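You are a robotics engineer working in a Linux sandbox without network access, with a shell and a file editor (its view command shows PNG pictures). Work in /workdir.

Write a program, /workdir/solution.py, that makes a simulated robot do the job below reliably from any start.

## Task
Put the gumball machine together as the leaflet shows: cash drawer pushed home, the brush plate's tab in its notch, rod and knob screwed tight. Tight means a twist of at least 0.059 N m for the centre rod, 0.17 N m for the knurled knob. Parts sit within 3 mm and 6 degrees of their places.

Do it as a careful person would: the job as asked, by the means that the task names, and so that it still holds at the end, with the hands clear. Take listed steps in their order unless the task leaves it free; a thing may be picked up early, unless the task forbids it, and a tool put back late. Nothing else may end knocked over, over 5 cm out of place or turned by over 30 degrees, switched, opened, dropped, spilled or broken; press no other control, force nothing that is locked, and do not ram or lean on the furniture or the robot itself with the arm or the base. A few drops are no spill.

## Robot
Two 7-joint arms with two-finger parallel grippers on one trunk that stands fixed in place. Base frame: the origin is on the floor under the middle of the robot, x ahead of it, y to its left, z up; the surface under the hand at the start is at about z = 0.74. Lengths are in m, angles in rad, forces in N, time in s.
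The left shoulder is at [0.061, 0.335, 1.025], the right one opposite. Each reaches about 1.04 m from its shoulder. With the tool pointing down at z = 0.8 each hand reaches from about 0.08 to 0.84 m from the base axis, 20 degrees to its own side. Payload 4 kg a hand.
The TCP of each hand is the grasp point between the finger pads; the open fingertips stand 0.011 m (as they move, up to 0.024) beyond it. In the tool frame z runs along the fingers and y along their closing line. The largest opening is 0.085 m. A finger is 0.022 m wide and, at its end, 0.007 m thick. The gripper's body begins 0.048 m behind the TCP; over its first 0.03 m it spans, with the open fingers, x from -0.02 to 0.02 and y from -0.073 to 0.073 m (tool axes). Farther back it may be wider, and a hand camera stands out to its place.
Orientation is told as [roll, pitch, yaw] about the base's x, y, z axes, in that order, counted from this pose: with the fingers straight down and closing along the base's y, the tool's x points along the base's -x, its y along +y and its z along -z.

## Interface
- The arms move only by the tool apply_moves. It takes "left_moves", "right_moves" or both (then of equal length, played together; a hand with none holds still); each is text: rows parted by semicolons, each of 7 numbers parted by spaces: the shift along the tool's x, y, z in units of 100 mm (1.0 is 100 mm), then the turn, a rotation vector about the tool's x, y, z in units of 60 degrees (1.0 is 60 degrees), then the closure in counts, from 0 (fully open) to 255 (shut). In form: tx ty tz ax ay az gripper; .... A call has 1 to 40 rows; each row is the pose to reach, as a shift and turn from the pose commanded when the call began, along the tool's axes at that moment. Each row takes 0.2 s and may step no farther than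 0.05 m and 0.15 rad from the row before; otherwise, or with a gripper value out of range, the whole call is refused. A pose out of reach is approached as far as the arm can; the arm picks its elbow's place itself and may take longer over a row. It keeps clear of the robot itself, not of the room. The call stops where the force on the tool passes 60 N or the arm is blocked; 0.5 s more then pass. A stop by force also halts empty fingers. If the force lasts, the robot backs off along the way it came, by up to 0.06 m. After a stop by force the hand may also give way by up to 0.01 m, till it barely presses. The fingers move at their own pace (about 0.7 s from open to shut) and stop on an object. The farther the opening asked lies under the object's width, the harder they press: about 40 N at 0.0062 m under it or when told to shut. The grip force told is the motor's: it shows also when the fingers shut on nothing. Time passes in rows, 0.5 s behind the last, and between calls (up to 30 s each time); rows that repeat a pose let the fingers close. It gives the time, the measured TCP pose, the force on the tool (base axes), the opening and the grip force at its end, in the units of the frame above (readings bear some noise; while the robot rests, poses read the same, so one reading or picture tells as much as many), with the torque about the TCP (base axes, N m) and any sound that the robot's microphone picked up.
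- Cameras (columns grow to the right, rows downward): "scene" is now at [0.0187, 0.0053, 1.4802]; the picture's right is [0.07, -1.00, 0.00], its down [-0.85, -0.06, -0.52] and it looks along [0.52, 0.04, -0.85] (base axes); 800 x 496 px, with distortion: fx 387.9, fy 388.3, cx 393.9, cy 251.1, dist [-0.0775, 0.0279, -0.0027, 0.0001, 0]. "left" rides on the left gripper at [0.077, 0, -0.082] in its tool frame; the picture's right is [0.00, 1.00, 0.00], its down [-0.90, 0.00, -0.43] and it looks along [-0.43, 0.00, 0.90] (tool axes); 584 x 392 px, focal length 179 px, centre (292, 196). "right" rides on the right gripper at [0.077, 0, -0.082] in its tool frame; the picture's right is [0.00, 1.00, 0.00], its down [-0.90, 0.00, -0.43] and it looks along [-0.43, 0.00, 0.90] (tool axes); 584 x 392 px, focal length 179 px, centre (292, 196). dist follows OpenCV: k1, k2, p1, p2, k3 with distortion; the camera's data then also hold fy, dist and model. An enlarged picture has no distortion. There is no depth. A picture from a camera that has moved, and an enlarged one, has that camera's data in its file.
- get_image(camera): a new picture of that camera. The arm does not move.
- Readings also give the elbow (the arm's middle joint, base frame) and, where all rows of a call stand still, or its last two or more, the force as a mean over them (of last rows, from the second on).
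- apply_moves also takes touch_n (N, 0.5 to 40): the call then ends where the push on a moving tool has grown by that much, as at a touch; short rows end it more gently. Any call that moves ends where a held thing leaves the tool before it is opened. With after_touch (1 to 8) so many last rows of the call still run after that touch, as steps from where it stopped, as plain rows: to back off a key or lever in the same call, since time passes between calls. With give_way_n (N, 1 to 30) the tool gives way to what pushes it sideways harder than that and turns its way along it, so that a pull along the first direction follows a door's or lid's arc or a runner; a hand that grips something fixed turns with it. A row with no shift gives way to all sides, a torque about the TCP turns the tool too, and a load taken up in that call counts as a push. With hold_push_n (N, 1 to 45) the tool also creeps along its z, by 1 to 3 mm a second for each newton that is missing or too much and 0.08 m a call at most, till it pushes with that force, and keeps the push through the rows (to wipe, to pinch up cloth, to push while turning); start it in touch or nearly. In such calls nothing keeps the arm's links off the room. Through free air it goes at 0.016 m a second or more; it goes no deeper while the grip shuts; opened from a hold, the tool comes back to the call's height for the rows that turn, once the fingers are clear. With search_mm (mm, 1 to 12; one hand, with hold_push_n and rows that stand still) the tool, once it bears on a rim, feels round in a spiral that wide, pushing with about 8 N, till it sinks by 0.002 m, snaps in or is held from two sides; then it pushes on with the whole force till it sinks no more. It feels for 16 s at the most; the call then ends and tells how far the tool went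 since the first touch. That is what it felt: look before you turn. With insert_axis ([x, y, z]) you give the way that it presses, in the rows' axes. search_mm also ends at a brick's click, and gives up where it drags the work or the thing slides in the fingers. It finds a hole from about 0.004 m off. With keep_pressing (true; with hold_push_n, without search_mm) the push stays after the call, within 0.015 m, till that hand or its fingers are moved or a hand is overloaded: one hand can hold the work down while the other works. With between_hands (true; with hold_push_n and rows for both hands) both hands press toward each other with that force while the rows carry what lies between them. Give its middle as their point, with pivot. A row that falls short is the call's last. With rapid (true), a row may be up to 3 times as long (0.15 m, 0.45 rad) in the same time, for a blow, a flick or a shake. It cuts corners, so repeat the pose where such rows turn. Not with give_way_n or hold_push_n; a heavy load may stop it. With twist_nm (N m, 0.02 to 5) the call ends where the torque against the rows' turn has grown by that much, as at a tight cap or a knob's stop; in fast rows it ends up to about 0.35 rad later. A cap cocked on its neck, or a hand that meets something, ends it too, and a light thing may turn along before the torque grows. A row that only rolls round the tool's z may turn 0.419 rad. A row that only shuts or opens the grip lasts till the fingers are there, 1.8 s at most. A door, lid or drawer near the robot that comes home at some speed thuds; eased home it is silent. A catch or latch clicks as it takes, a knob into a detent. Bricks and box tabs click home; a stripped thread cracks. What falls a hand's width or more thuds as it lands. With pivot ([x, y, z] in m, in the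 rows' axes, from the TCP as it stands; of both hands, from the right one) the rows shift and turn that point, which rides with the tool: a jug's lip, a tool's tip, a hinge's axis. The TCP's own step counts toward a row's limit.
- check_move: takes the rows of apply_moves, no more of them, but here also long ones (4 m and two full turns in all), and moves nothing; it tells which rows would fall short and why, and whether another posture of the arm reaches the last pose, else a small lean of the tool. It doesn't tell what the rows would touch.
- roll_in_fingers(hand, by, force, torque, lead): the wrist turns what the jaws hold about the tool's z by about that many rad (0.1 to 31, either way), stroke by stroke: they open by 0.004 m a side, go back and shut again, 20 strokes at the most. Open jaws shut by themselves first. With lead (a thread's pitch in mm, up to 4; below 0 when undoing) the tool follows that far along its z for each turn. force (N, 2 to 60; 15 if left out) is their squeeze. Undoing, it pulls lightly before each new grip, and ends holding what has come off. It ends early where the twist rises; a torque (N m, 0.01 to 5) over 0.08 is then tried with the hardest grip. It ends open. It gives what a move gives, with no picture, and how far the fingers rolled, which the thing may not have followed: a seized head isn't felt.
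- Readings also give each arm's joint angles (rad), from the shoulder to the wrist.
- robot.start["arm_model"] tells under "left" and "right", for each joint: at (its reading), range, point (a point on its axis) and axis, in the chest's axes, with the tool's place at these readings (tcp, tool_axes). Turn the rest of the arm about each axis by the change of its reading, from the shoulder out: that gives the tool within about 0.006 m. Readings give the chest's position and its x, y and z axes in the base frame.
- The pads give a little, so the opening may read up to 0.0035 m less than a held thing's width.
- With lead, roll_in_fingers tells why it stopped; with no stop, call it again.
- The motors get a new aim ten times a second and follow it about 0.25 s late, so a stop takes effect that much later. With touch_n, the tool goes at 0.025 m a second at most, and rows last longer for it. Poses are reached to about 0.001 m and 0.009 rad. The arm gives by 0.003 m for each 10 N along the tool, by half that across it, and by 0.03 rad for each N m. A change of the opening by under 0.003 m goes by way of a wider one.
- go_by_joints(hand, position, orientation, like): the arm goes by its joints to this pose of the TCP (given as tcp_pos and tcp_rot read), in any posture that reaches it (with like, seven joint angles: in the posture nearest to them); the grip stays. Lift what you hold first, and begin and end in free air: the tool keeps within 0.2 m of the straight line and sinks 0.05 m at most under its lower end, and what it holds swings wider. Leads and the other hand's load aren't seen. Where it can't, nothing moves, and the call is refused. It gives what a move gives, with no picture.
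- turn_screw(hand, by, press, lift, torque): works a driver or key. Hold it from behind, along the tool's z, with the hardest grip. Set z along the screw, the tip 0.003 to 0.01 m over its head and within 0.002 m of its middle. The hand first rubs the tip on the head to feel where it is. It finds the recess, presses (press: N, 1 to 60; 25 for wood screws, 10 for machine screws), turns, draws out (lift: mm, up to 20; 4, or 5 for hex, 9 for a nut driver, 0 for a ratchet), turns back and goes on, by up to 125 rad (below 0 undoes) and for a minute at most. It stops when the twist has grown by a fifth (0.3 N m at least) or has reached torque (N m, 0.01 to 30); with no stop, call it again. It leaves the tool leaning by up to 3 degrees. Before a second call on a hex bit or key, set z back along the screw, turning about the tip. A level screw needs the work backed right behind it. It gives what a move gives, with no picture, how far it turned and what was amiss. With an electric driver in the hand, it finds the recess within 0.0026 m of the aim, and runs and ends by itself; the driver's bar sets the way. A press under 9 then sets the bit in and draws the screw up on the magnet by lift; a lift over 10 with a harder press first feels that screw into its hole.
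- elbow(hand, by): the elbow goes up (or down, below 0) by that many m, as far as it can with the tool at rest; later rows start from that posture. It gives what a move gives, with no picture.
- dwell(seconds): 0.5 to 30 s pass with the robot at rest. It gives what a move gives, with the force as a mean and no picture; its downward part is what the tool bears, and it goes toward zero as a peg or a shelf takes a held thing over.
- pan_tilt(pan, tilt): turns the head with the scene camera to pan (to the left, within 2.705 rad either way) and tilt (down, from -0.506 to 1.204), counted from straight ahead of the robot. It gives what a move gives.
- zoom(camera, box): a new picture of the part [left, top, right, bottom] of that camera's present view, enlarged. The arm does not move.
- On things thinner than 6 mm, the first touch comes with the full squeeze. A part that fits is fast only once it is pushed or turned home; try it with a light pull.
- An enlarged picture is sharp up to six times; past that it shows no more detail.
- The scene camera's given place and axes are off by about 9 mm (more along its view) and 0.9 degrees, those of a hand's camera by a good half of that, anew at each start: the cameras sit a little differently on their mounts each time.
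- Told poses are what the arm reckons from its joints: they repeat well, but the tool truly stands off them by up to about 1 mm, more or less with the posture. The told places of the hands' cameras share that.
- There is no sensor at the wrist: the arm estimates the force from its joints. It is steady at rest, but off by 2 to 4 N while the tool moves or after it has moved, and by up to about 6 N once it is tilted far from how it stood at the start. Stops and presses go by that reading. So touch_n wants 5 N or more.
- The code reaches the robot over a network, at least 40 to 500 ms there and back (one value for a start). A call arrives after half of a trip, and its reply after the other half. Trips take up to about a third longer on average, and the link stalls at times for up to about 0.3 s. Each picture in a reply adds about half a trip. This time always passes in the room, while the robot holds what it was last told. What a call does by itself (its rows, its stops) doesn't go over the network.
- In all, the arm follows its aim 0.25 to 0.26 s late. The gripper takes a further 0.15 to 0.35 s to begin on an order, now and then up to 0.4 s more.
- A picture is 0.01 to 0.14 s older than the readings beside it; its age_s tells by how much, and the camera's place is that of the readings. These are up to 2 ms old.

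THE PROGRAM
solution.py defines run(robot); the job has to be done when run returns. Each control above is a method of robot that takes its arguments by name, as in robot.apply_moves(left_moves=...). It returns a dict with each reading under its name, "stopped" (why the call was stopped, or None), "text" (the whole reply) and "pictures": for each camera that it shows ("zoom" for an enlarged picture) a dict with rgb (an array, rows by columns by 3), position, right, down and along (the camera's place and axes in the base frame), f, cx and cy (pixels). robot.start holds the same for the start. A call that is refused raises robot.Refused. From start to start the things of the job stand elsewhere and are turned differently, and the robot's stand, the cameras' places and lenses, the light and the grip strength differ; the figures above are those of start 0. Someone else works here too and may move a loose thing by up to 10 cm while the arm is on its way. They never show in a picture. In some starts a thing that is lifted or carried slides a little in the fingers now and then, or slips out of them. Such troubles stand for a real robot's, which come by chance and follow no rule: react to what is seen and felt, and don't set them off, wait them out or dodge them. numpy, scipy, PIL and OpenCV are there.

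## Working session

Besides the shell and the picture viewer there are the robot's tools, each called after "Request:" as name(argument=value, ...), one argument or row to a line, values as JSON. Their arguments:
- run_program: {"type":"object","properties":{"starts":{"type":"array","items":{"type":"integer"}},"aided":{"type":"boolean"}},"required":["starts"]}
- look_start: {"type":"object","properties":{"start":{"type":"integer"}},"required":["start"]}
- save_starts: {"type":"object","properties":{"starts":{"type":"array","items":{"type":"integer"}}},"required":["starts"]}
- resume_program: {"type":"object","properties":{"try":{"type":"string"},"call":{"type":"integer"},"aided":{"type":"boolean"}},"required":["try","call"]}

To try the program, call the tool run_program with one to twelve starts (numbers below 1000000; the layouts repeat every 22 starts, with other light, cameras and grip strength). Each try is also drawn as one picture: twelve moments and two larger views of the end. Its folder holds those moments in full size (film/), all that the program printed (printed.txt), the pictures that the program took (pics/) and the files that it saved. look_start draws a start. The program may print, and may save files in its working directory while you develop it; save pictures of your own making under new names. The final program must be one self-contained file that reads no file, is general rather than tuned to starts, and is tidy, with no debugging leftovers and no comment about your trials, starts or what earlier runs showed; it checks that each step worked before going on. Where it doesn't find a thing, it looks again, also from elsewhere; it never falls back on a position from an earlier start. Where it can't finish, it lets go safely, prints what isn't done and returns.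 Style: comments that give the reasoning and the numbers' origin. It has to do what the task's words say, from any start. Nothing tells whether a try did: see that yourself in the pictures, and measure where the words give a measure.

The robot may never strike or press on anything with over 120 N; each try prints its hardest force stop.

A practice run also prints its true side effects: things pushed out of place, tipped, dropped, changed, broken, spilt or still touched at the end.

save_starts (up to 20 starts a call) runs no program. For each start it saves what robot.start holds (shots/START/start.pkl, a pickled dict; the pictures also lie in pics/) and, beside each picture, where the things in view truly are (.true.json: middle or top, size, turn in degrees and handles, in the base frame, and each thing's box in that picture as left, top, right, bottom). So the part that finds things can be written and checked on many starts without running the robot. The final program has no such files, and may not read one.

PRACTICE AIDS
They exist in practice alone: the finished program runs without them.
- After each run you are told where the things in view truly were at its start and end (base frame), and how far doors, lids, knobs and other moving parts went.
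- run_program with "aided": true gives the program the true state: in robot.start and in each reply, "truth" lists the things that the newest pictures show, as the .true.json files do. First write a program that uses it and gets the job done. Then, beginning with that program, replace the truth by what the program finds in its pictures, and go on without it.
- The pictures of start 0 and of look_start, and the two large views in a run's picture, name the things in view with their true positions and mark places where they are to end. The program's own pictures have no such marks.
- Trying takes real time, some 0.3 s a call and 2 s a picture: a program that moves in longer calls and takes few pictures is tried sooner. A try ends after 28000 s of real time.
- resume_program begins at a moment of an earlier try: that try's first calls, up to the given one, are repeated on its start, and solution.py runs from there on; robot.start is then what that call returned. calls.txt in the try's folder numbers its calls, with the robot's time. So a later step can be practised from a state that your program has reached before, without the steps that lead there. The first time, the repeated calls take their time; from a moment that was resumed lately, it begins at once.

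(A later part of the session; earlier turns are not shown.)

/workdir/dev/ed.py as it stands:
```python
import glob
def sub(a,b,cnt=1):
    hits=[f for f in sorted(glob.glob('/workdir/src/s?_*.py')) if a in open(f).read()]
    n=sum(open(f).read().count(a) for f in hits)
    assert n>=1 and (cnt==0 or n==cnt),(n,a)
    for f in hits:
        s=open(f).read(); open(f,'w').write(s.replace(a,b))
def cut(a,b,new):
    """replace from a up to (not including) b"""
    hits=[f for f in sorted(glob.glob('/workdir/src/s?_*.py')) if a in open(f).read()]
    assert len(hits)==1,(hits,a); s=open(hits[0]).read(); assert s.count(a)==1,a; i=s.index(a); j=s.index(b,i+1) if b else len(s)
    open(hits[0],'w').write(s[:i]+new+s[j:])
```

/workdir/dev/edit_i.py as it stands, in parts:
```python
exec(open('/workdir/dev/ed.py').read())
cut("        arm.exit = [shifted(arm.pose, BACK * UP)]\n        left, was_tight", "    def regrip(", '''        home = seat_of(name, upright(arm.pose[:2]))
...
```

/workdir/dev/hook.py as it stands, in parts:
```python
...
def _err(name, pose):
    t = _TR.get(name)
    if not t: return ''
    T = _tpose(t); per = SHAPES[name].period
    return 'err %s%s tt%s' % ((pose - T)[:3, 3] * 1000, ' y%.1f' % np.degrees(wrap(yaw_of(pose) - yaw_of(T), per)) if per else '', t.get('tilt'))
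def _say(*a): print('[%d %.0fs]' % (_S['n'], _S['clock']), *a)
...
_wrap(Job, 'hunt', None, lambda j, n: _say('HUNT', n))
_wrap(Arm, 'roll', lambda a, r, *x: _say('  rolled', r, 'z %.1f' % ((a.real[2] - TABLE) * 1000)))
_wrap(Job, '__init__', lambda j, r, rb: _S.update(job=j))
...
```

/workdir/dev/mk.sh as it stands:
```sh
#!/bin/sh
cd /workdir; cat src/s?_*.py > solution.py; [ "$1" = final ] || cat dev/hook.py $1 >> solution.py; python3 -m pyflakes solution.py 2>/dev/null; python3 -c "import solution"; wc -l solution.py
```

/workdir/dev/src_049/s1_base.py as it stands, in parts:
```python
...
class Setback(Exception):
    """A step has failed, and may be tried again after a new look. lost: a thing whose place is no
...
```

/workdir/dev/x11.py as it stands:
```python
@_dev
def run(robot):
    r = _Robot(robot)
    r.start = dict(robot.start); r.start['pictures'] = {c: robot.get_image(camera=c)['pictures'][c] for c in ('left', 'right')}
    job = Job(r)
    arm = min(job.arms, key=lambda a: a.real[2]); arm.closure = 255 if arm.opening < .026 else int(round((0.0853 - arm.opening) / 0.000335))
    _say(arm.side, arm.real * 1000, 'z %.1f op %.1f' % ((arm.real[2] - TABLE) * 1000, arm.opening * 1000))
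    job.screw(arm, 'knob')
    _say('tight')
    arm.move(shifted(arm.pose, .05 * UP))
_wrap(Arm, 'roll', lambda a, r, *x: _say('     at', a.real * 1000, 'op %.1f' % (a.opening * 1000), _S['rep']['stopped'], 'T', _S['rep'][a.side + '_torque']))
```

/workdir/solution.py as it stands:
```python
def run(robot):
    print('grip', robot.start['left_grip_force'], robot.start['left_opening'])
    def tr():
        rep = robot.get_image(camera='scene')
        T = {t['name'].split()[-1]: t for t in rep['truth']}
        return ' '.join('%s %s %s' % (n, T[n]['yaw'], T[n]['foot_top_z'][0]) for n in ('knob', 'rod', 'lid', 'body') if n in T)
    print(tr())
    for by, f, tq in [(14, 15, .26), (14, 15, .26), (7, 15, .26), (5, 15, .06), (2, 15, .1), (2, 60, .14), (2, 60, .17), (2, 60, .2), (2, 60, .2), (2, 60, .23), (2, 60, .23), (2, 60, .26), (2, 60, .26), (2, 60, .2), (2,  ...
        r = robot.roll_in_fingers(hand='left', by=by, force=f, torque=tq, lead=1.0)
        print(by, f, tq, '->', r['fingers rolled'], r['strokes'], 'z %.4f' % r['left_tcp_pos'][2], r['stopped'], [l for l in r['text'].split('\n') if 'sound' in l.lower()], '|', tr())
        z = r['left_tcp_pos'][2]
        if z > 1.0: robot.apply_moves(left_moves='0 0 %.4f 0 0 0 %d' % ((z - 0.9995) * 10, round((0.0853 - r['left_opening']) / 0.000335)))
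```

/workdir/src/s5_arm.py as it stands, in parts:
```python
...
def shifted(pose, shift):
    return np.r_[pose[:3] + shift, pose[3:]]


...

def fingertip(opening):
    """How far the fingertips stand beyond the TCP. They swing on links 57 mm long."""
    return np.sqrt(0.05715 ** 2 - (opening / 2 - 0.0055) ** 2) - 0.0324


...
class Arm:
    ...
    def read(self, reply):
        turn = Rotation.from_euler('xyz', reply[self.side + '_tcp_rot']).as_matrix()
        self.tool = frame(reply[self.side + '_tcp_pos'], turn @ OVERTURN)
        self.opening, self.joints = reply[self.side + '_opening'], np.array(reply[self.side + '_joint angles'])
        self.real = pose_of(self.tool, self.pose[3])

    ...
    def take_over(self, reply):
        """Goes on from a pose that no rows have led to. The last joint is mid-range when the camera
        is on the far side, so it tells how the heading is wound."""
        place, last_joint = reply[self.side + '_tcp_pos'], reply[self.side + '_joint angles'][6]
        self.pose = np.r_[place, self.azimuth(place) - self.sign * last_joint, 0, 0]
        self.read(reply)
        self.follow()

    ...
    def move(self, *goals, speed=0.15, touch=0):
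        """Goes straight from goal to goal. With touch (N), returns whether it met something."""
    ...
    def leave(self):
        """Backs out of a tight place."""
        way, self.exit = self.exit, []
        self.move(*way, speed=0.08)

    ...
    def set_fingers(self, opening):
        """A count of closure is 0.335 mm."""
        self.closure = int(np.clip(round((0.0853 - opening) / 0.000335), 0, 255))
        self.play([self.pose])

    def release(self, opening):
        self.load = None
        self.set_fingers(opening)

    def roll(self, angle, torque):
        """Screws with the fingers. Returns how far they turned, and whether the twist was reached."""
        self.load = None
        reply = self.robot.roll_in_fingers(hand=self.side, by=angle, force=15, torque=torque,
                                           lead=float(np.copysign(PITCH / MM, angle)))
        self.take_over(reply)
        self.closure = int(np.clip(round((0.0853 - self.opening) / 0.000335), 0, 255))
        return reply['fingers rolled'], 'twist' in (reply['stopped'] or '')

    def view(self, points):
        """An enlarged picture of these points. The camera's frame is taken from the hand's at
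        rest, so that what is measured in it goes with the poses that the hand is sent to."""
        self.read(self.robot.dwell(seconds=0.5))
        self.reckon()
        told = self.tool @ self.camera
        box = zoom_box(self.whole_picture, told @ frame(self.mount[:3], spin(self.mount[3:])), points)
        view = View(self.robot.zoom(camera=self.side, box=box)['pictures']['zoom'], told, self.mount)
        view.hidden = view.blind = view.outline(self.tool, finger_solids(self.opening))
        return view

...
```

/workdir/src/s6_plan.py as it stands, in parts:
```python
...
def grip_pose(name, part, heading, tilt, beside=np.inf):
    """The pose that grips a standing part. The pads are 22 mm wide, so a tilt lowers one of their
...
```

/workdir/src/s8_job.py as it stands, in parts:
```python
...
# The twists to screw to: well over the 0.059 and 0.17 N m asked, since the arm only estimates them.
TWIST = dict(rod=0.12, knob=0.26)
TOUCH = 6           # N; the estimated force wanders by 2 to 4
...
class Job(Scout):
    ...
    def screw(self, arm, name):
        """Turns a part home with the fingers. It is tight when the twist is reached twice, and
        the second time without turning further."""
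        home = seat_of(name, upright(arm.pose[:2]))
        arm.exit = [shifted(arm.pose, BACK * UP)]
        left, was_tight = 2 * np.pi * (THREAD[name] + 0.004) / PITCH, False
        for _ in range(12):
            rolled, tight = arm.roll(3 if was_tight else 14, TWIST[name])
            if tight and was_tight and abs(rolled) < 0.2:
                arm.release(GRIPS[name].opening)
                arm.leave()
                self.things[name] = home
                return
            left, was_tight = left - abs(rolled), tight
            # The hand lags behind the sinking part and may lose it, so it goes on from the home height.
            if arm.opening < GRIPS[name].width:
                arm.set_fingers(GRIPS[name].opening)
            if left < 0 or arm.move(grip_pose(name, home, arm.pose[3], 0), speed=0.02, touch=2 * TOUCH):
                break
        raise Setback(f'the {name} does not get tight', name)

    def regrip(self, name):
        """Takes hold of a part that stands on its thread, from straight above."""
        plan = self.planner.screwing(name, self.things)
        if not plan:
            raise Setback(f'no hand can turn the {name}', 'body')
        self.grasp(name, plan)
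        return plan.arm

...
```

```bash
cd /workdir; python3 - <<'F'
exec(open('/workdir/dev/ed.py').read())
cut("        left, was_tight = 2 * np.pi * (THREAD[name] + 0.004) / PITCH, False\n", "    def regrip(", '''        left, twist = 2 * np.pi * THREAD[name] / PITCH, TWIST[name]
        seated = was_tight = False
        for _ in range(13):
            # A light grip lets the part centre itself, but on a seated one it may slip unnoticed.
            rolled, stopped = arm.roll(3, 60, twist) if seated else arm.roll(14, 15, twist)
            tight = 'twist' in stopped
            if tight and was_tight and rolled < 0.2:
                arm.release(GRIPS[name].opening)
                arm.leave()
                self.things[name] = home
                return
            if seated and not tight:        # a weak grip may not hold the whole reserve
                twist = max(0.9 * twist, 0.8 * TWIST[name])
            left -= rolled
            seated, was_tight = bool(stopped) or left < 0, tight
            # The hand lags behind the sinking part and may lose it, so it goes on from the home height.
            if arm.opening < GRIPS[name].width:
                arm.set_fingers(GRIPS[name].opening)
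            if arm.move(grip_pose(name, home, arm.pose[3], 0), speed=0.02, touch=2 * TOUCH):
                break
        raise Setback(f'the {name} does not get tight', name)

''')
cut("    def roll(self, angle, torque):","    def view(self, points):",'''    def roll(self, angle, squeeze, twist):
        """Screws in with the fingers. Returns how far they turned, and why they stopped, if they did."""
        self.load = None
        reply = self.robot.roll_in_fingers(hand=self.side, by=angle, force=squeeze, torque=twist, lead=PITCH / MM)
        self.take_over(reply)
        self.closure = closure_for(self.opening)
        return abs(reply['fingers rolled']), reply['stopped'] or ''

''')
sub('''        """A count of closure is 0.335 mm."""
        self.closure = int(np.clip(round((0.0853 - opening) / 0.000335), 0, 255))
''','''        self.closure = closure_for(opening)
''')
sub('''def fingertip(opening):''','''def closure_for(opening):
    """A count of closure is 0.335 mm."""
    return int(np.clip(round((0.0853 - opening) / 0.000335), 0, 255))


def fingertip(opening):''')
sub("TWIST = dict(rod=0.12, knob=0.26)","TWIST = dict(rod=0.12, knob=0.25)")
F
sed -i "s/_say('  rolled', r, /_say('  rolled', x, r[0], r[1][:45], /" dev/hook.py; grep -n "rolled" dev/hook.py
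sh dev/mk.sh dev/x11.py; awk 'length>120{print FILENAME": "FNR": "$0}' src/*.py
```

```text
80:_wrap(Arm, 'roll', lambda a, r, *x: _say('  rolled', x, r[0], r[1][:45], 'z %.1f' % ((a.real[2] - TABLE) * 1000)))
2365 solution.py
src/s7_scout.py: 225:             return view.fit(shape, pose, np.r_[SLIDE, LIFT, np.c_[np.zeros((2, 3)), pose[:3, :2].T]], (4, 2.5, 1.5, 0.8))
```

Request:
resume_program(
  try="049_start14",
  call=466,
)

```text
start 14: the program ran to its end; ended at 1430 s after 14 calls; force stops 0; side effects: none; picture: runs/056_start14/film.png
truly, at the start (base frame, m): gumball machine body middle [0.565, 0.229, 0.797], turned -136.0 degrees; cash drawer middle [0.769, 0.173, 0.752], turned 179.0 degrees; dispensing wheel middle [0.788, 0.417, 0.753], turned -79.0 degrees; brush plate middle [0.73, 0.274, 0.747], turned 122.0 degrees; machine globe middle [0.654, 0.439, 0.796], turned -104.0 degrees; top ring middle [0.547, 0.003, 0.746], turned 5.0 degrees; machine lid middle [0.561, -0.224, 0.753], turned -151.0 degrees; centre rod middle [0.79, 0.062, 0.819], turned -64.0 degrees; knurled knob middle [0.724, -0.189, 0.749], turned 46.0 degrees; toffee carton middle [0.93, 0.525, 0.89], turned -93.0 degrees
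truly, at the end (base frame, m): gumball machine body middle [0.565, 0.229, 0.797], turned -136.0 degrees; cash drawer middle [0.552, 0.208, 0.764], turned -136.0 degrees; dispensing wheel middle [0.569, 0.225, 0.831], turned -45.0 degrees; brush plate middle [0.568, 0.227, 0.836], turned -136.0 degrees; machine globe middle [0.57, 0.224, 0.89], turned -127.0 degrees; top ring middle [0.57, 0.224, 0.944], turned 26.0 degrees; machine lid middle [0.57, 0.224, 0.958], turned -126.0 degrees; centre rod middle [0.569, 0.224, 0.912], turned -42.0 degrees; knurled knob middle [0.569, 0.224, 0.98], turned -3.0 degrees; gumball refill carton middle [0.93, -0.215, 0.89], turned -91.0 degrees
[0 0s] left [ 569.2  224.3 1005.  -219.6   -4.     5. ] z 265.0 op 24.3
[1 1261s]   rolled (14, 15, 0.25) 13.998  z 262.9
[1 1261s]      at [  569.7   224.5  1002.9 -1660.6   -12.      5. ] op 37.5 None T [0.06, 0.22, -0.24]
[3 1324s]   rolled (14, 15, 0.25) 13.998  z 257.7
[3 1324s]      at [  569.2   224.2   997.7 -3094.6     0.    -10. ] op 37.2 None T [-0.22, 0.37, -0.09]
[5 1381s]   ! roll_in_fingers it turns too hard, or the strokes slip, at about 0.19 N m []
[5 1381s]   rolled (14, 15, 0.25) 9.25 it turns too hard, or the strokes slip, at ab z 258.6
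[5 1381s]      at [  569.7   224.3   998.6 -3341.6    -3.     -4. ] op 37.5 it turns too hard, or the strokes slip, at about 0.19 N m T [-0.13, 0.14, 0.03]
[7 1410s]   rolled (3, 60, 0.25) 0.82 the twist at the wrist rose to the torque ask z 259.8
[7 1410s]      at [  569.4   223.8   999.8 -1242.6    -4.     -0. ] op 37.5 the twist at the wrist rose to the torque asked for T [0.0, 0.35, -0.09]
[9 1424s]   rolled (3, 60, 0.25) 0.017 the twist at the wrist rose to the torque ask z 259.8
[9 1424s]      at [  569.2   225.3   999.8 -1381.6    -4.      0. ] op 37.5 the twist at the wrist rose to the torque asked for T [0.01, 0.24, -0.01]
[11 1428s] tight
[12 1430s] END real 743s cpu 1s
```

```bash
cd /workdir; python3 - <<'F'
exec(open('/workdir/dev/ed.py').read())
sub('''            return view.fit(shape, pose, np.r_[SLIDE, LIFT, np.c_[np.zeros((2, 3)), pose[:3, :2].T]], (4, 2.5, 1.5, 0.8))
''','''            leans = np.c_[np.zeros((2, 3)), pose[:3, :2].T]
            return view.fit(shape, pose, np.r_[SLIDE, LIFT, leans], (4, 2.5, 1.5, 0.8))
''')
F
awk 'length>120{print FILENAME": "FNR": "$0}' src/*.py
sh dev/mk.sh final; rm -rf dev/src_057; cp -r src dev/src_057; cp solution.py dev/final_057.py
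cat > dev/x14.py <<'F'
_screw = Job.screw; _failed = set()
def _once(self, arm, name):
    if name in _failed: return _screw(self, arm, name)
    _failed.add(name)
    arm.exit = [shifted(arm.pose, BACK * UP)]
    for _ in range(2): arm.roll(14, 15, TWIST[name])
    raise Setback(f'the {name} does not get tight', name)
Job.screw = _once
_ot = on_thread
def on_thread(view, name, pose, axis):
    r = _ot(view, name, pose, axis); _say('  on_thread before', _err(name, pose), 'after', _err(name, r)); return r
F
sh dev/mk.sh dev/x14.py
```

```text
2233 solution.py
2366 solution.py
```

Request:
run_program(
  starts=[19,33],
  aided=true,
)

```text
start 19: the program ran to its end; ended at 1730 s after 772 calls; force stops 0; side effects: none; picture: runs/057_start19/film.png
truly, at the start (base frame, m): gumball machine body middle [0.528, 0.145, 0.797], turned -3.0 degrees; cash drawer middle [0.572, -0.104, 0.752], turned -58.0 degrees; dispensing wheel middle [0.671, 0.145, 0.753], turned -59.0 degrees; brush plate middle [0.562, 0.307, 0.747], turned -68.0 degrees; machine globe middle [0.73, 0.377, 0.796], turned -113.0 degrees; top ring middle [0.821, 0.093, 0.746], turned 125.0 degrees; machine lid middle [0.714, -0.315, 0.753], turned -37.0 degrees; centre rod middle [0.697, -0.05, 0.819], turned -99.0 degrees; knurled knob middle [0.749, -0.143, 0.749], turned 41.0 degrees; peg block middle [0.697, -0.05, 0.753], turned -99.0 degrees
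truly, at the end (base frame, m): gumball machine body middle [0.528, 0.145, 0.797], turned -3.0 degrees; cash drawer middle [0.553, 0.15, 0.764], turned -3.0 degrees; dispensing wheel middle [0.529, 0.151, 0.831], turned -63.0 degrees; brush plate middle [0.529, 0.148, 0.836], turned -3.0 degrees; machine globe middle [0.73, 0.377, 0.796], turned -113.0 degrees; top ring middle [0.821, 0.093, 0.746], turned 125.0 degrees; machine lid middle [0.714, -0.315, 0.753], turned -37.0 degrees; centre rod middle [0.529, 0.151, 0.913], turned 82.0 degrees; knurled knob middle [0.749, -0.143, 0.749], turned 41.0 degrees; gumball refill carton middle [0.93, -0.315, 0.89], turned -91.0 degrees; toffee carton middle [0.93, 0.425, 0.89], turned -93.0 degrees
measure_fallen rod m 0.40/1.00 lean 90.0 err [341.8 341.1 -99.9] y7.6 tt0
[714 1615s]   fallen rod None true [529. 151. 913.] 0
[714 1615s]   inspected rod False 
[717 1618s]   measure_fallen rod m 0.06/0.01 lean 90.0 err [234.9 174.5 -99.9] y-20.9 tt0
[717 1618s]   fallen rod None true [529. 151. 913.] 0
[717 1618s]   inspected rod False 
[723 1627s]   measure_fallen rod m 0.42/1.00 lean 90.0 err [351.5 203.1 -99.9] y-24.9 tt0
[723 1627s]   fallen rod None true [529. 151. 913.] 0
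[723 1627s]   inspected rod False 
[726 1631s]   measure_fallen rod m 0.38/1.00 lean 90.0 err [368.7 226.8 -99.9] y8.7 tt0
[726 1631s]   fallen rod None true [529. 151. 913.] 0
[726 1631s]   inspected rod False 
[733 1646s]   measure_fallen rod m 0.47/1.00 lean 90.0 err [ 481.2 -389.7  -99.9] y-19.4 tt0
[733 1646s]   fallen rod None true [529. 151. 913.] 0
[733 1646s]   inspected rod False 
[736 1654s]   measure_fallen rod m 0.49/1.00 lean 0.0 err [ 506.1 -385.6 -106. ] y5.9 tt0
[736 1654s]   fallen rod None true [529. 151. 913.] 0
[736 1654s]   inspected rod False 
[739 1658s]   measure_fallen rod m 0.44/1.00 lean 90.0 err [ 481.8 -389.8  -99.9] y-19.3 tt0
[739 1658s]   fallen rod None true [529. 151. 913.] 0
[739 1658s]   inspected rod False 
[752 1686s]   measure_fallen rod m 0.46/1.00 lean 90.0 err [355.8 193.8 -99.9] y8.7 tt0
[752 1686s]   fallen rod None true [529. 151. 913.] 0
[752 1686s]   inspected rod False 
[755 1694s]   measure_fallen rod m 0.54/1.00 lean 90.0 err [192.7 387.5 -99.9] y-22.1 tt0
[755 1694s]   fallen rod None true [529. 151. 913.] 0
[755 1694s]   inspected rod False 
[758 1703s]   measure_fallen rod m 0.45/1.00 lean 90.0 err [356.4 110.3 -99.9] y-17.3 tt0
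[758 1703s]   fallen rod None true [529. 151. 913.] 0
[758 1703s]   inspected rod False 
[765 1716s]   measure_fallen rod m 0.45/1.00 lean 90.0 err [ 423.7 -381.   -99.9] y-24.5 tt0
[765 1716s]   fallen rod None true [529. 151. 913.] 0
[765 1716s]   inspected rod False 
[768 1721s]   measure_fallen rod m 0.41/1.00 lean 90.0 err [ 607.2 -414.   -99.9] y-19.7 tt0
[768 1721s]   fallen rod None true [529. 151. 913.] 0
[768 1721s]   inspected rod False 
[771 1726s]   measure_fallen rod m 0.36/1.00 lean 90.0 err [ 347.6 -402.8  -99.9] y-7.8 tt0
[771 1726s]   fallen rod None true [529. 151. 913.] 0
[771 1726s]   inspected rod False 
Trying again: the rod is not to be found.
[771 1726s] DOUBT rod 
Giving up: too many steps have failed. Not done: rod, globe, ring, lid, knob.
[772 1730s] END real 2443s cpu 155s

start 33: the program ran to its end; ended at 1125 s after 343 calls; force stops 0; side effects: none; picture: runs/057_start33/film.png
truly, at the start (base frame, m): gumball machine body middle [0.542, -0.026, 0.797], turned -60.0 degrees; cash drawer middle [0.452, -0.32, 0.752], turned -49.0 degrees; dispensing wheel middle [0.738, 0.061, 0.753], turned 34.0 degrees; brush plate middle [0.588, 0.174, 0.747], turned 143.0 degrees; machine globe middle [0.612, 0.398, 0.796], turned 68.0 degrees; top ring middle [0.446, -0.18, 0.746], turned 168.0 degrees; machine lid middle [0.626, -0.314, 0.753], turned -159.0 degrees; centre rod middle [0.688, -0.123, 0.819], turned -82.0 degrees; knurled knob middle [0.705, -0.053, 0.749], turned -176.0 degrees; peg block middle [0.688, -0.123, 0.753], turned -82.0 degrees; gumball refill carton middle [0.88, -0.315, 0.89], turned -91.0 degrees
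truly, at the end (base frame, m): gumball machine body middle [0.504, -0.024, 0.797], turned -60.0 degrees; cash drawer middle [0.521, -0.042, 0.764], turned -60.0 degrees; dispensing wheel middle [0.51, -0.021, 0.831], turned 51.0 degrees; brush plate middle [0.508, -0.022, 0.836], turned -60.0 degrees; machine globe middle [0.509, -0.021, 0.89], turned 22.0 degrees; top ring middle [0.51, -0.021, 0.944], turned -177.0 degrees; machine lid middle [0.51, -0.021, 0.958], turned -124.0 degrees; centre rod middle [0.509, -0.021, 0.912], turned -56.0 degrees; knurled knob middle [0.509, -0.021, 0.98], turned 42.0 degrees; gumball refill carton middle [0.88, -0.315, 0.89], turned -91.0 degrees; toffee carton middle [0.88, 0.425, 0.89], turned -93.0 degrees
 [-0.  -0.5  0.4] tt0
[256 761s]   held: grip point at [ 0.2  0.  13.8] lean 0.2
[258 763s]   sight rod m 0.67/0.88 lean 0.0 err [0.2 0.2 0. ] y0.4 tt0
[261 768s]   lowered short -0.1 off [-0.1  0. ] F [ 0.9 -1.5  1.6]
[263 773s]   lowered short 0.3 off [0.1 0.3] F [-0.3  0.4  3.9]
[267 777s]   sits_right ring m 0.69/1.00 lean 0.0 err [-0.6 -0.1 -0.5] tt0
[269 782s] GRASP lid right h 0.04 t 0.00 cost 0.00
[273 790s]   grasp lid m 0.87/1.00 lean 0.0 err [-0.3  0.9  0. ] tt0
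[276 796s]   opening 20.4
[280 804s]   look_in_hand lid m 0.72/0.75 lean 0.5 err [-0.2  0.   0.4] tt1
[280 804s]   look_in_hand lid m 0.82/0.75 lean 0.5 err [0.  0.2 0.4] tt1
[280 804s]   held: grip point at [ 1.1 -0.  20. ] lean 0.5
[282 806s]   sight rod m 0.84/1.00 lean 0.0 err [0.1 0.1 0. ] y0.2 tt0
[284 812s]   lowered short 0.0 off [0.7 0.6] F [-2.   1.8  4.9]
[288 816s]   sits_right lid m 0.78/1.00 lean 0.0 err [-0.4  0.5  0. ] tt0
[290 820s] GRASP knob right h 1.61 t 0.00 cost 0.12
[294 829s]   grasp knob m 0.70/1.00 lean 0.0 err [0.  0.5 0. ] tt0
[297 836s]   opening 24.8
[301 846s]   look_in_hand knob m 0.54/0.58 lean 0.2 err [-0.   0.6  0.3] tt0
[301 846s]   look_in_hand knob m 0.57/0.57 lean 0.2 err [0.1 0.5 0.3] tt0
[301 846s]   held: grip point at [ 0.2  0.1 19.4] lean 0.2
[303 848s]   sight lid m 0.80/1.00 lean 0.0 err [-0.6  0.5  0. ] tt0
[305 852s]   lowered short -0.6 off [-0.1 -0.2] F [-1.4 -0.4  1.4]
[306 913s]   rolled (14, 15, 0.25) 13.998  z 261.6
[307 975s]   rolled (14, 15, 0.25) 13.998  z 260.1
Trying again: the knob does not get tight.
[307 975s] DOUBT knob 
[315 994s]   measure_fallen knob m 0.78/1.00 lean 5.6 err [1.5 0.1 0.5] tt0
[315 994s]   fallen knob mid [509.7 -20.9 981.1] lean 5.6 true [509. -21. 981.] 0
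[315 994s] GRASP knob right h 0.01 t 0.10 cost 0.12
[320 1007s]   grasp knob m 0.59/1.00 lean 5.6 err [1.7 0.3 0.5] tt0
[323 1013s]   opening 24.8
Trying again: the knob is held by its thread.
[328 1022s] GRASP knob right h 0.61 t 0.00 cost 0.00
[332 1028s]   grasp knob m 0.48/1.00 lean 5.6 err [1.9 0.6 0.5] tt0
[332 1028s]   on_thread before err [1.9 0.6 0.5] tt0 after err [ 1.4  0.2 -1. ] tt0
[335 1035s]   opening 24.5
[336 1102s]   rolled (14, 15, 0.25) 10.367 the twist at the wrist rose to the torque ask z 258.0
[338 1116s]   rolled (3, 60, 0.25) 0.035 the twist at the wrist rose to the torque ask z 259.1
[342 1121s]   sits_right knob m 0.64/1.00 lean 0.0 err [0.3 0.5 0. ] tt0
The gumball machine is put together.
[343 1125s] END real 2154s cpu 65s
```

```bash
cd /workdir; grep -n -A45 "does not get tight" runs/057_start19/printed.txt | cut -c1-170 | head -70; grep "Trying" runs/057_start19/printed.txt; grep -A16 "rod does not get tight" runs/057_start33/printed.txt | cut -c1-170; uptime; ps aux --sort=-%cpu | head -5 | cut -c1-200
```

```text
224:Trying again: the rod does not get tight.
225-[477 1149s] DOUBT rod 
226-[485 1168s]   measure_fallen rod m 0.39/1.00 lean 0.0 err [-1.5  0.3  4. ] y-3.9 tt0
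227-[485 1168s]   fallen rod None true [529. 151. 913.] 0
228-[485 1168s]   inspected rod False 
229-[488 1172s]   measure_fallen rod m 0.28/0.14 lean 0.0 err [  59.2    8.5 -106. ] y7.2 tt0
230-[488 1172s]   fallen rod None true [529. 151. 913.] 0
231-[488 1172s]   inspected rod False 
232-[491 1176s]   measure_fallen rod m 0.03/1.00 lean 0.0 err [ 130.6   38.8 -106. ] y24.8 tt0
233-[491 1176s]   fallen rod None true [529. 151. 913.] 0
234-[491 1176s]   inspected rod False 
235-[495 1188s]   measure_fallen rod m 0.46/1.00 lean 90.0 err [341.  339.2 -99.9] y9.0 tt0
236-[495 1188s]   fallen rod None true [529. 151. 913.] 0
237-[495 1188s]   inspected rod False 
238-[495 1188s] HUNT rod
239-[495 1188s]   inspected rod False 
240-[501 1202s]   measure_fallen rod m 0.33/0.73 lean 90.0 err [ 65.   53.7 -99.9] y25.1 tt0
241-[501 1202s]   fallen rod None true [529. 151. 913.] 0
242-[501 1202s]   inspected rod False 
243-[504 1205s]   measure_fallen rod m 0.24/0.82 lean 90.0 err [-37.5  89.3 -99.9] y17.6 tt0
244-[504 1205s]   fallen rod None true [529. 151. 913.] 0
245-[504 1205s]   inspected rod False 
246-[504 1205s]   inspected rod False 
247-[510 1216s]   measure_fallen rod m 0.10/0.55 lean 0.0 err [  -0.1  -81.1 -106. ] y-23.2 tt0
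248-[510 1216s]   fallen rod None true [529. 151. 913.] 0
249-[510 1216s]   inspected rod False 
250-[513 1220s]   measure_fallen rod m 0.03/1.00 lean 0.0 err [  21.2 -176.7 -106. ] y-12.8 tt0
251-[513 1220s]   fallen rod None true [529. 151. 913.] 0
252-[513 1220s]   inspected rod False 
253-[516 1224s]   measure_fallen rod m 0.02/1.00 lean 0.0 err [  17. -178. -106.] y22.0 tt0
254-[516 1224s]   fallen rod None true [529. 151. 913.] 0
255-[516 1224s]   inspected rod False 
256-[522 1232s]   measure_fallen rod m 0.51/1.00 lean 90.0 err [367.6 -21.5 -99.9] y12.3 tt0
257-[522 1232s]   fallen rod None true [529. 151. 913.] 0
258-[522 1232s]   inspected rod False 
259-[534 1250s]   measure_fallen rod m 0.53/1.00 lean 90.0 err [ 381.  -170.5  -99.9] y12.8 tt0
260-[534 1250s]   fallen rod None true [529. 151. 913.] 0
261-[534 1250s]   inspected rod False 
262-[544 1276s]   measure_fallen rod m 0.37/1.00 lean 90.0 err [ 444.3 -374.3  -99.9] y29.7 tt0
263-[544 1276s]   fallen rod None true [529. 151. 913.] 0
264-[544 1276s]   inspected rod False 
265-[548 1286s]   measure_fallen rod m 0.48/1.00 lean 0.0 err [ 478.9  199.4 -106. ] y-19.9 tt0
266-[548 1286s]   fallen rod None true [529. 151. 913.] 0
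267-[548 1286s]   inspected rod False 
268-[551 1289s]   measure_fallen rod m 0.45/1.00 lean 90.0 err [356.7 111.  -99.9] y-17.5 tt0
269-[551 1289s]   fallen rod None true [529. 151. 913.] 0
Trying again: the plate does not go down.
Trying again: the plate does not go down.
Trying again: the plate does not go down.
Trying again: the plate does not go down.
Trying again: the plate does not go down.
Trying again: the plate does not go down.
Trying again: the plate does not go down.
Trying again: the plate does not go down.
Trying again: the plate does not go down.
Trying again: the plate does not go down.
Trying again: the rod does not get tight.
Trying again: the rod is not to be found.
Trying again: the rod is no longer where it was.
Trying again: the rod is no longer where it was.
Trying again: the rod is not to be found.
Trying again: the rod does not get tight.
[196 572s] DOUBT rod 
[204 595s]   measure_fallen rod m 0.48/1.00 lean 0.0 err [-0.6  0.3  4. ] y0.7 tt0
[204 595s]   fallen rod mid [508.4 -20.7 917.5] lean 0.0 true [509. -21. 913.] 0
[204 595s] GRASP rod left h -0.67 t 0.00 cost 0.00
[208 602s]   grasp rod m 0.54/1.00 lean 0.0 err [ 2.  -1.1  4. ] y0.1 tt0
[208 602s]   on_thread before err [ 2.  -1.1  4. ] y0.1 tt0 after err [ 0.   0.4 -2. ] y0.1 tt0
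[211 608s]   opening 13.6
[212 662s]   rolled (14, 15, 0.12) 10.018 the twist at the wrist rose to the torque ask z 200.5
[214 675s]   rolled (3, 60, 0.12) 0.035 the twist at the wrist rose to the torque ask z 202.8
[218 680s]   sits_right rod m 0.98/1.00 lean 0.0 err [0.  0.1 0. ] y0.4 tt0
[220 686s] GRASP globe left h 0.11 t 0.00 cost 0.00
[224 693s]   grasp globe m 0.81/1.00 lean 0.0 err [-0.1  0.2  0. ] tt0
[227 700s]   opening 52.0
[231 710s]   look_in_hand globe m 0.52/0.75 lean 0.3 err [-0.3 -0.1 -0.1] tt0
[231 710s]   look_in_hand globe m 0.60/0.75 lean 0.1 err [-0.2 -0.3  0.3] tt0
[231 710s]   held: grip point at [ 0.4  0.  14.7] lean 0.1
 07:38:26 up 19:09,  0 users,  load average: 0.01, 0.06, 0.06
USER       PID %CPU %MEM    VSZ   RSS TTY      STAT START   TIME COMMAND
root         1  0.3  0.3  67160 14516 ?        S<Ll Dec23   3:30 /process_api --firecracker-init --addr 0.0.0.0:2024 --max-ws-buffer-size 32768 --block-local-connections --log-vsock-port 5002 --contro
root     11227  0.2  0.0      0     0 ?        I    04:26   0:31 [kdamond.0]
root     11216  0.0  0.0      0     0 ?        I    04:25   0:01 [kworker/1:0-events]
```

```bash
cd /workdir; grep -n "" runs/057_start19/printed.txt | sed -n '14,223p' | grep -v "measure \|look_in_hand" | cut -c1-175 | head -150
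```

```text
14:[79 208s] scene [ 9.9  7.5  2.2 15.3 10.5 -4.6] | body [-2.  -0.4  0. ] y-0.4 rod [-3.1 -0.9  0. ] y-0.3 block [-3.1 -0.9  0. ] y-0.3 lid [-0.7 -0.2  0. ] wheel [ 0.3 -0.3 
15:[80 208s] ASIDE wheel
16:[80 208s] GRASP wheel left h -0.30 t 0.00 cost 0.32
17:[84 219s]   grasp wheel m 0.89/1.00 lean 0.0 err [-1.3 -1.4  0. ] tt0
18:[87 225s]   opening 24.1
21:[91 232s]   held: grip point at [ 0.3  0.1 17.4] lean 0.2
22:[93 236s]   lowered short 0.2 off [ 0.5 -0.2] F [-1.2 -0.1  5.3]
23:[98 245s] GRASP drawer left h -1.02 t 0.15 cost 1.12
24:[102 256s]   grasp drawer m 0.73/0.51 lean 0.0 err [-1.1 -0.4  0. ] y-0.3 tt0
25:[105 262s]   opening 14.1
27:[109 269s]   held: grip point at [-0.1  0.  17.8] lean 0.2
28:[111 271s]   sight body m 0.74/0.72 lean 0.0 err [-1.4 -0.5  0. ] y-0.6 tt0
29:[121 289s]   drawer_gap body m 0.66/0.85 lean 0.0 err [-1.4 -0.1  0. ] y-0.4 tt0
30:[121 289s]   drawer_gap drawer m 0.75/1.00 lean 0.0 err [-1.6 -0.3  0. ] y-0.4 tt0
31:[121 289s]   gap 25.4
32:[125 301s]   MOVED drawer [-25.   2.   0.] yaw 0.0 tilt 0
33:[130 308s]   drawer_gap body m 0.68/0.87 lean 0.0 err [-1.6 -0.4  0. ] y-0.5 tt0
34:[130 308s]   drawer_gap drawer m 0.69/1.00 lean 0.0 err [-2.  -1.2  0. ] y-0.5 tt0
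35:[130 308s]   gap 0.2
36:[132 313s] GRASP wheel left h 0.19 t 0.00 cost 0.00
37:[136 322s]   grasp wheel m 0.88/1.00 lean 0.0 err [-0.8 -1.3  0. ] tt0
38:[139 327s]   opening 24.1
41:[143 334s]   held: grip point at [-0.1  0.2 17.3] lean 0.1
42:[145 336s]   sight body m 0.71/0.75 lean 0.0 err [-1.4 -0.6  0. ] y-0.5 tt0
43:[147 342s]   lowered short 0.0 off [0.4 0.2] F [-1.   1.2  4.3]
44:[151 347s]   sits_right wheel m 0.84/1.00 lean 0.0 err [-1.1 -0.5  0. ] tt0
45:[153 352s] GRASP plate left h 0.38 t 0.00 cost 0.38
46:[157 359s]   grasp plate m 0.84/1.00 lean 0.0 err [-0.7 -1.2  0. ] y0.0 tt0
47:[160 365s]   opening 32.9
50:[164 373s]   held: grip point at [ 0.1 -0.  18.4] lean 0.1
51:[166 375s]   sight body m 0.82/0.72 lean 0.0 err [-1.3 -0.   0. ] y-0.4 tt0
52:[168 380s]   lowered short 0.1 off [ 0.1 -0.4] F [-0.7  0.7  0.9]
53:[170 387s]   lowered short 2.5 off [0.2 0.3] F [-0.4  1.5  1.7]
54:Trying again: the plate does not go down.
55:[171 388s] PUT BACK plate
58:[174 395s]   held: grip point at [-0.   0.1 18.5] lean 4.5
59:[176 400s]   lowered short -0.1 off [ 0.7 -0.6] F [-0.3  0.7  4.3]
60:[180 408s] GRASP plate left h 0.06 t 0.00 cost 0.18
61:[184 415s]   grasp plate m 0.82/1.00 lean 0.0 err [-1.1 -0.9  0. ] y-0.5 tt0
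62:[187 422s]   opening 32.9
65:[191 431s]   held: grip point at [ 0.3 -0.  17.8] lean 0.0
66:[193 433s]   sight body m 0.81/0.73 lean 0.0 err [-1.7 -0.2  0. ] y-0.5 tt0
67:[195 438s]   lowered short -0.1 off [ 0.3 -0.2] F [-0.5  0.5  1.5]
68:[197 445s]   lowered short 2.3 off [-0.2  0.3] F [0.  1.  2.2]
69:Trying again: the plate does not go down.
70:[198 446s] PUT BACK plate
73:[201 453s]   held: grip point at [ 0.2  0.  17.9] lean 4.6
74:[203 458s]   lowered short 0.3 off [0.2 0.2] F [-1.2  1.   5.3]
75:[207 466s] GRASP plate left h 0.19 t 0.00 cost 0.18
76:[211 473s]   grasp plate m 0.74/1.00 lean 0.0 err [-1.2 -0.6  0. ] y29.3 tt0
77:[214 480s]   opening 32.6
80:[218 488s]   held: grip point at [-0.  -0.  19.1] lean 0.2
81:[220 491s]   sight body m 0.83/0.72 lean 0.0 err [-1.4 -0.2  0. ] y-0.4 tt0
82:[222 495s]   lowered short 0.1 off [-0.1  0.4] F [ 0.1 -0.1 -0.5]
83:[224 502s]   lowered short 3.1 off [-0.3  0.1] F [-0.2  0.6  0.9]
84:Trying again: the plate does not go down.
85:[225 503s] PUT BACK plate
88:[228 510s]   held: grip point at [ 0.3  0.1 19.1] lean 0.3
89:[230 516s]   lowered short 0.5 off [ 0.7 -0.3] F [-0.5  0.7  1.5]
90:[234 523s] GRASP plate left h -0.24 t 0.00 cost 0.18
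91:[238 531s]   grasp plate m 0.74/1.00 lean 0.0 err [-1.7 -1.4  0. ] y33.6 tt0
92:[241 537s]   opening 32.9
95:[245 547s]   held: grip point at [ 0.2 -0.  19.3] lean 0.3
96:[247 550s]   sight body m 0.79/0.72 lean 0.0 err [-1.5  0.   0. ] y-0.4 tt0
97:[249 554s]   lowered short -0.2 off [ 0.3 -0.1] F [-0.2 -0.7  0.8]
98:[251 561s]   lowered short 2.9 off [-1.   0.4] F [-0.1  1.3  1.2]
99:Trying again: the plate does not go down.
100:[252 562s] PUT BACK plate
103:[255 570s]   held: grip point at [-1.1  0.2 24.7] lean 4.1
104:[257 574s]   lowered short -1.9 off [-0.2  0.6] F [ 0.6 -0.6  2.3]
105:[261 582s] GRASP plate left h -0.19 t 0.00 cost 0.18
106:[265 590s]   grasp plate m 0.84/1.00 lean 0.0 err [-1.7 -1.9  0. ] y-0.3 tt0
107:[268 596s]   opening 32.9
110:[272 606s]   held: grip point at [ 1.  -0.  18.2] lean 0.2
111:[274 608s]   sight body m 0.77/0.73 lean 0.0 err [-1.6  0.1  0. ] y-0.4 tt0
112:[276 613s]   lowered short -0.5 off [-0.1  0.1] F [-1.1  0.5  0.4]
113:[278 619s]   lowered short 2.5 off [0.3 0.4] F [-0.5  1.6  0.6]
114:Trying again: the plate does not go down.
115:[279 620s] PUT BACK plate
118:[282 628s]   held: grip point at [ 0.7  0.2 18.5] lean 4.4
119:[284 633s]   lowered short -0.4 off [0.3 0.3] F [-0.1  0.9  3.2]
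120:[288 641s] GRASP plate left h -0.40 t 0.00 cost 0.18
121:[292 648s]   grasp plate m 0.73/1.00 lean 0.0 err [-1.5 -1.4  0. ] y-24.6 tt0
122:[295 655s]   opening 31.8
125:[299 664s]   held: grip point at [-0.1 -0.1 19.8] lean 0.2
126:[301 666s]   sight body m 0.77/0.72 lean 0.0 err [-1.7  0.1  0. ] y-0.4 tt0
127:[303 671s]   lowered short -0.7 off [0.2 0.4] F [ 0.6  0.5 -0.4]
128:[305 677s]   lowered short 2.5 off [0.6 0.4] F [-0.6  0.8  0.5]
129:Trying again: the plate does not go down.
130:[306 678s] PUT BACK plate
133:[309 686s]   held: grip point at [-0.3  0.1 20.1] lean 3.9
134:[311 691s]   lowered short -0.6 off [0.1 0.2] F [-0.7  1.1  3.8]
135:[315 699s] GRASP plate left h -0.31 t 0.00 cost 0.18
136:[319 706s]   grasp plate m 0.73/1.00 lean 0.0 err [-1.1 -1.4  0. ] y-34.6 tt0
137:[322 713s]   opening 32.9
140:[326 722s]   held: grip point at [ 0.6  0.  19.2] lean 0.2
141:[328 724s]   sight body m 0.79/0.72 lean 0.0 err [-1.3  0.2  0. ] y-0.4 tt0
142:[330 729s]   lowered short -0.2 off [ 0.1 -0.1] F [-0.2 -0.1 -0.1]
143:[332 735s]   lowered short 3.0 off [-0.5 -0.2] F [0.7 1.3 1.7]
144:Trying again: the plate does not go down.
145:[333 736s] PUT BACK plate
148:[336 743s]   held: grip point at [ 0.2 -0.  19.9] lean 4.6
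149:[338 748s]   lowered short 0.4 off [ 0.6 -0. ] F [1.1 1.2 3.4]
150:[342 756s] GRASP plate left h 0.14 t 0.00 cost 0.18
151:[346 764s]   grasp plate m 0.83/1.00 lean 0.0 err [-1.5 -1.5  0. ] y-0.1 tt0
152:[349 770s]   opening 32.9
155:[353 779s]   held: grip point at [ 0.1 -0.  17.6] lean 0.1
156:[355 781s]   sight body m 0.80/0.72 lean 0.0 err [-1.4  0.   0. ] y-0.4 tt0
157:[357 786s]   lowered short -0.1 off [ 0.4 -0.4] F [0.2 1.  0.1]
158:[359 792s]   lowered short 2.4 off [0.4 0.2] F [-0.1  1.1  1.4]
159:Trying again: the plate does not go down.
160:[360 794s] PUT BACK plate
163:[363 801s]   held: grip point at [ 0.1  0.  17.6] lean 4.6
164:[365 806s]   lowered short 0.6 off [0.6 0. ] F [-0.6  1.1  4.5]
165:[369 814s] GRASP plate left h 0.10 t 0.00 cost 0.18
166:[373 821s]   grasp plate m 0.74/1.00 lean 0.0 err [-1.2 -0.8  0. ] y25.2 tt0
167:[376 828s]   opening 31.8
170:[380 836s]   held: grip point at [-0.  -0.1 19.5] lean 0.1
171:[382 838s]   sight body m 0.81/0.72 lean 0.0 err [-1.4  0.1  0. ] y-0.4 tt0
172:[384 843s]   lowered short -0.0 off [-0.3 -0.4] F [-0.2  1.1  0.3]
173:[386 849s]   lowered short 3.0 off [-0.  -0.3] F [-0.5  0.2  1. ]
174:Trying again: the plate does not go down.
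175:[387 850s] PUT BACK plate
178:[390 858s]   held: grip point at [ 0.7  0.3 19.5] lean 0.5
179:[392 863s]   lowered short -0.2 off [0.6 0.1] F [-1.3 -0.8  3.5]
181:[399 876s]   inspected plate True err [-2.1 -2.   0. ] y-0.1 tt0
182:[399 876s] GRASP plate left h -0.91 t 0.00 cost 0.21
183:[403 882s]   grasp plate m 0.84/1.00 lean 0.0 err [-1.7 -1.9  0. ] y-0.1 tt0
184:[406 889s]   opening 32.9
187:[410 899s]   held: grip point at [ 0.3 -0.  17.9] lean 0.1
188:[412 901s]   sight body m 0.83/0.72 lean 0.0 err [-1.2  0.   0. ] y-0.4 tt0
189:[414 906s]   lowered short 0.2 off [ 0.6 -0. ] F [0.3 0.2 1.1]
190:[416 912s]   lowered short 2.2 off [0.4 0.1] F [-0.5  0.8  1.1]
191:Trying again: the plate does not go down.
192:[417 913s] PUT BACK plate
195:[420 921s]   held: grip point at [ 0.3  0.2 17.9] lean 4.6
196:[422 925s]   lowered short 0.3 off [0.6 0.1] F [0.4 0.1 2.9]
197:[426 933s] GRASP plate left h -0.29 t 0.00 cost 0.18
198:[430 940s]   grasp plate m 0.74/1.00 lean 0.0 err [-1.3 -1.7  0. ] y-24.2 tt0
199:[433 946s]   opening 31.4
202:[437 955s]   held: grip point at [ 0.7 -0.  19.5] lean 0.1
203:[439 957s]   sight body m 0.84/0.71 lean 0.0 err [-1.5 -0.   0. ] y-0.4 tt0
204:[441 962s]   lowered short 0.0 off [0.3 0.4] F [-0.4  0.9 -0.5]
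205:[443 968s]   lowered short 0.0 off [0.7 0.6] F [0.5 1.  3. ]
206:[447 972s]   sits_right plate m 0.64/1.00 lean 0.0 err [-1.5  0.6  0. ] y-0.4 tt0
207:[449 977s] GRASP rod left h -0.16 t 0.15 cost 0.31
208:[453 985s]   grasp rod m 0.78/1.00 lean 0.0 err [-1.4 -1.   0. ] y0.6 tt0
209:[456 991s]   opening 11.8
212:[460 997s]   held: grip point at [1.8 0.3 8.5] lean 0.3
213:[462 999s]   sight body m 0.76/0.96 lean 0.0 err [-1.6 -0.2  0. ] y-0.4 tt0
```

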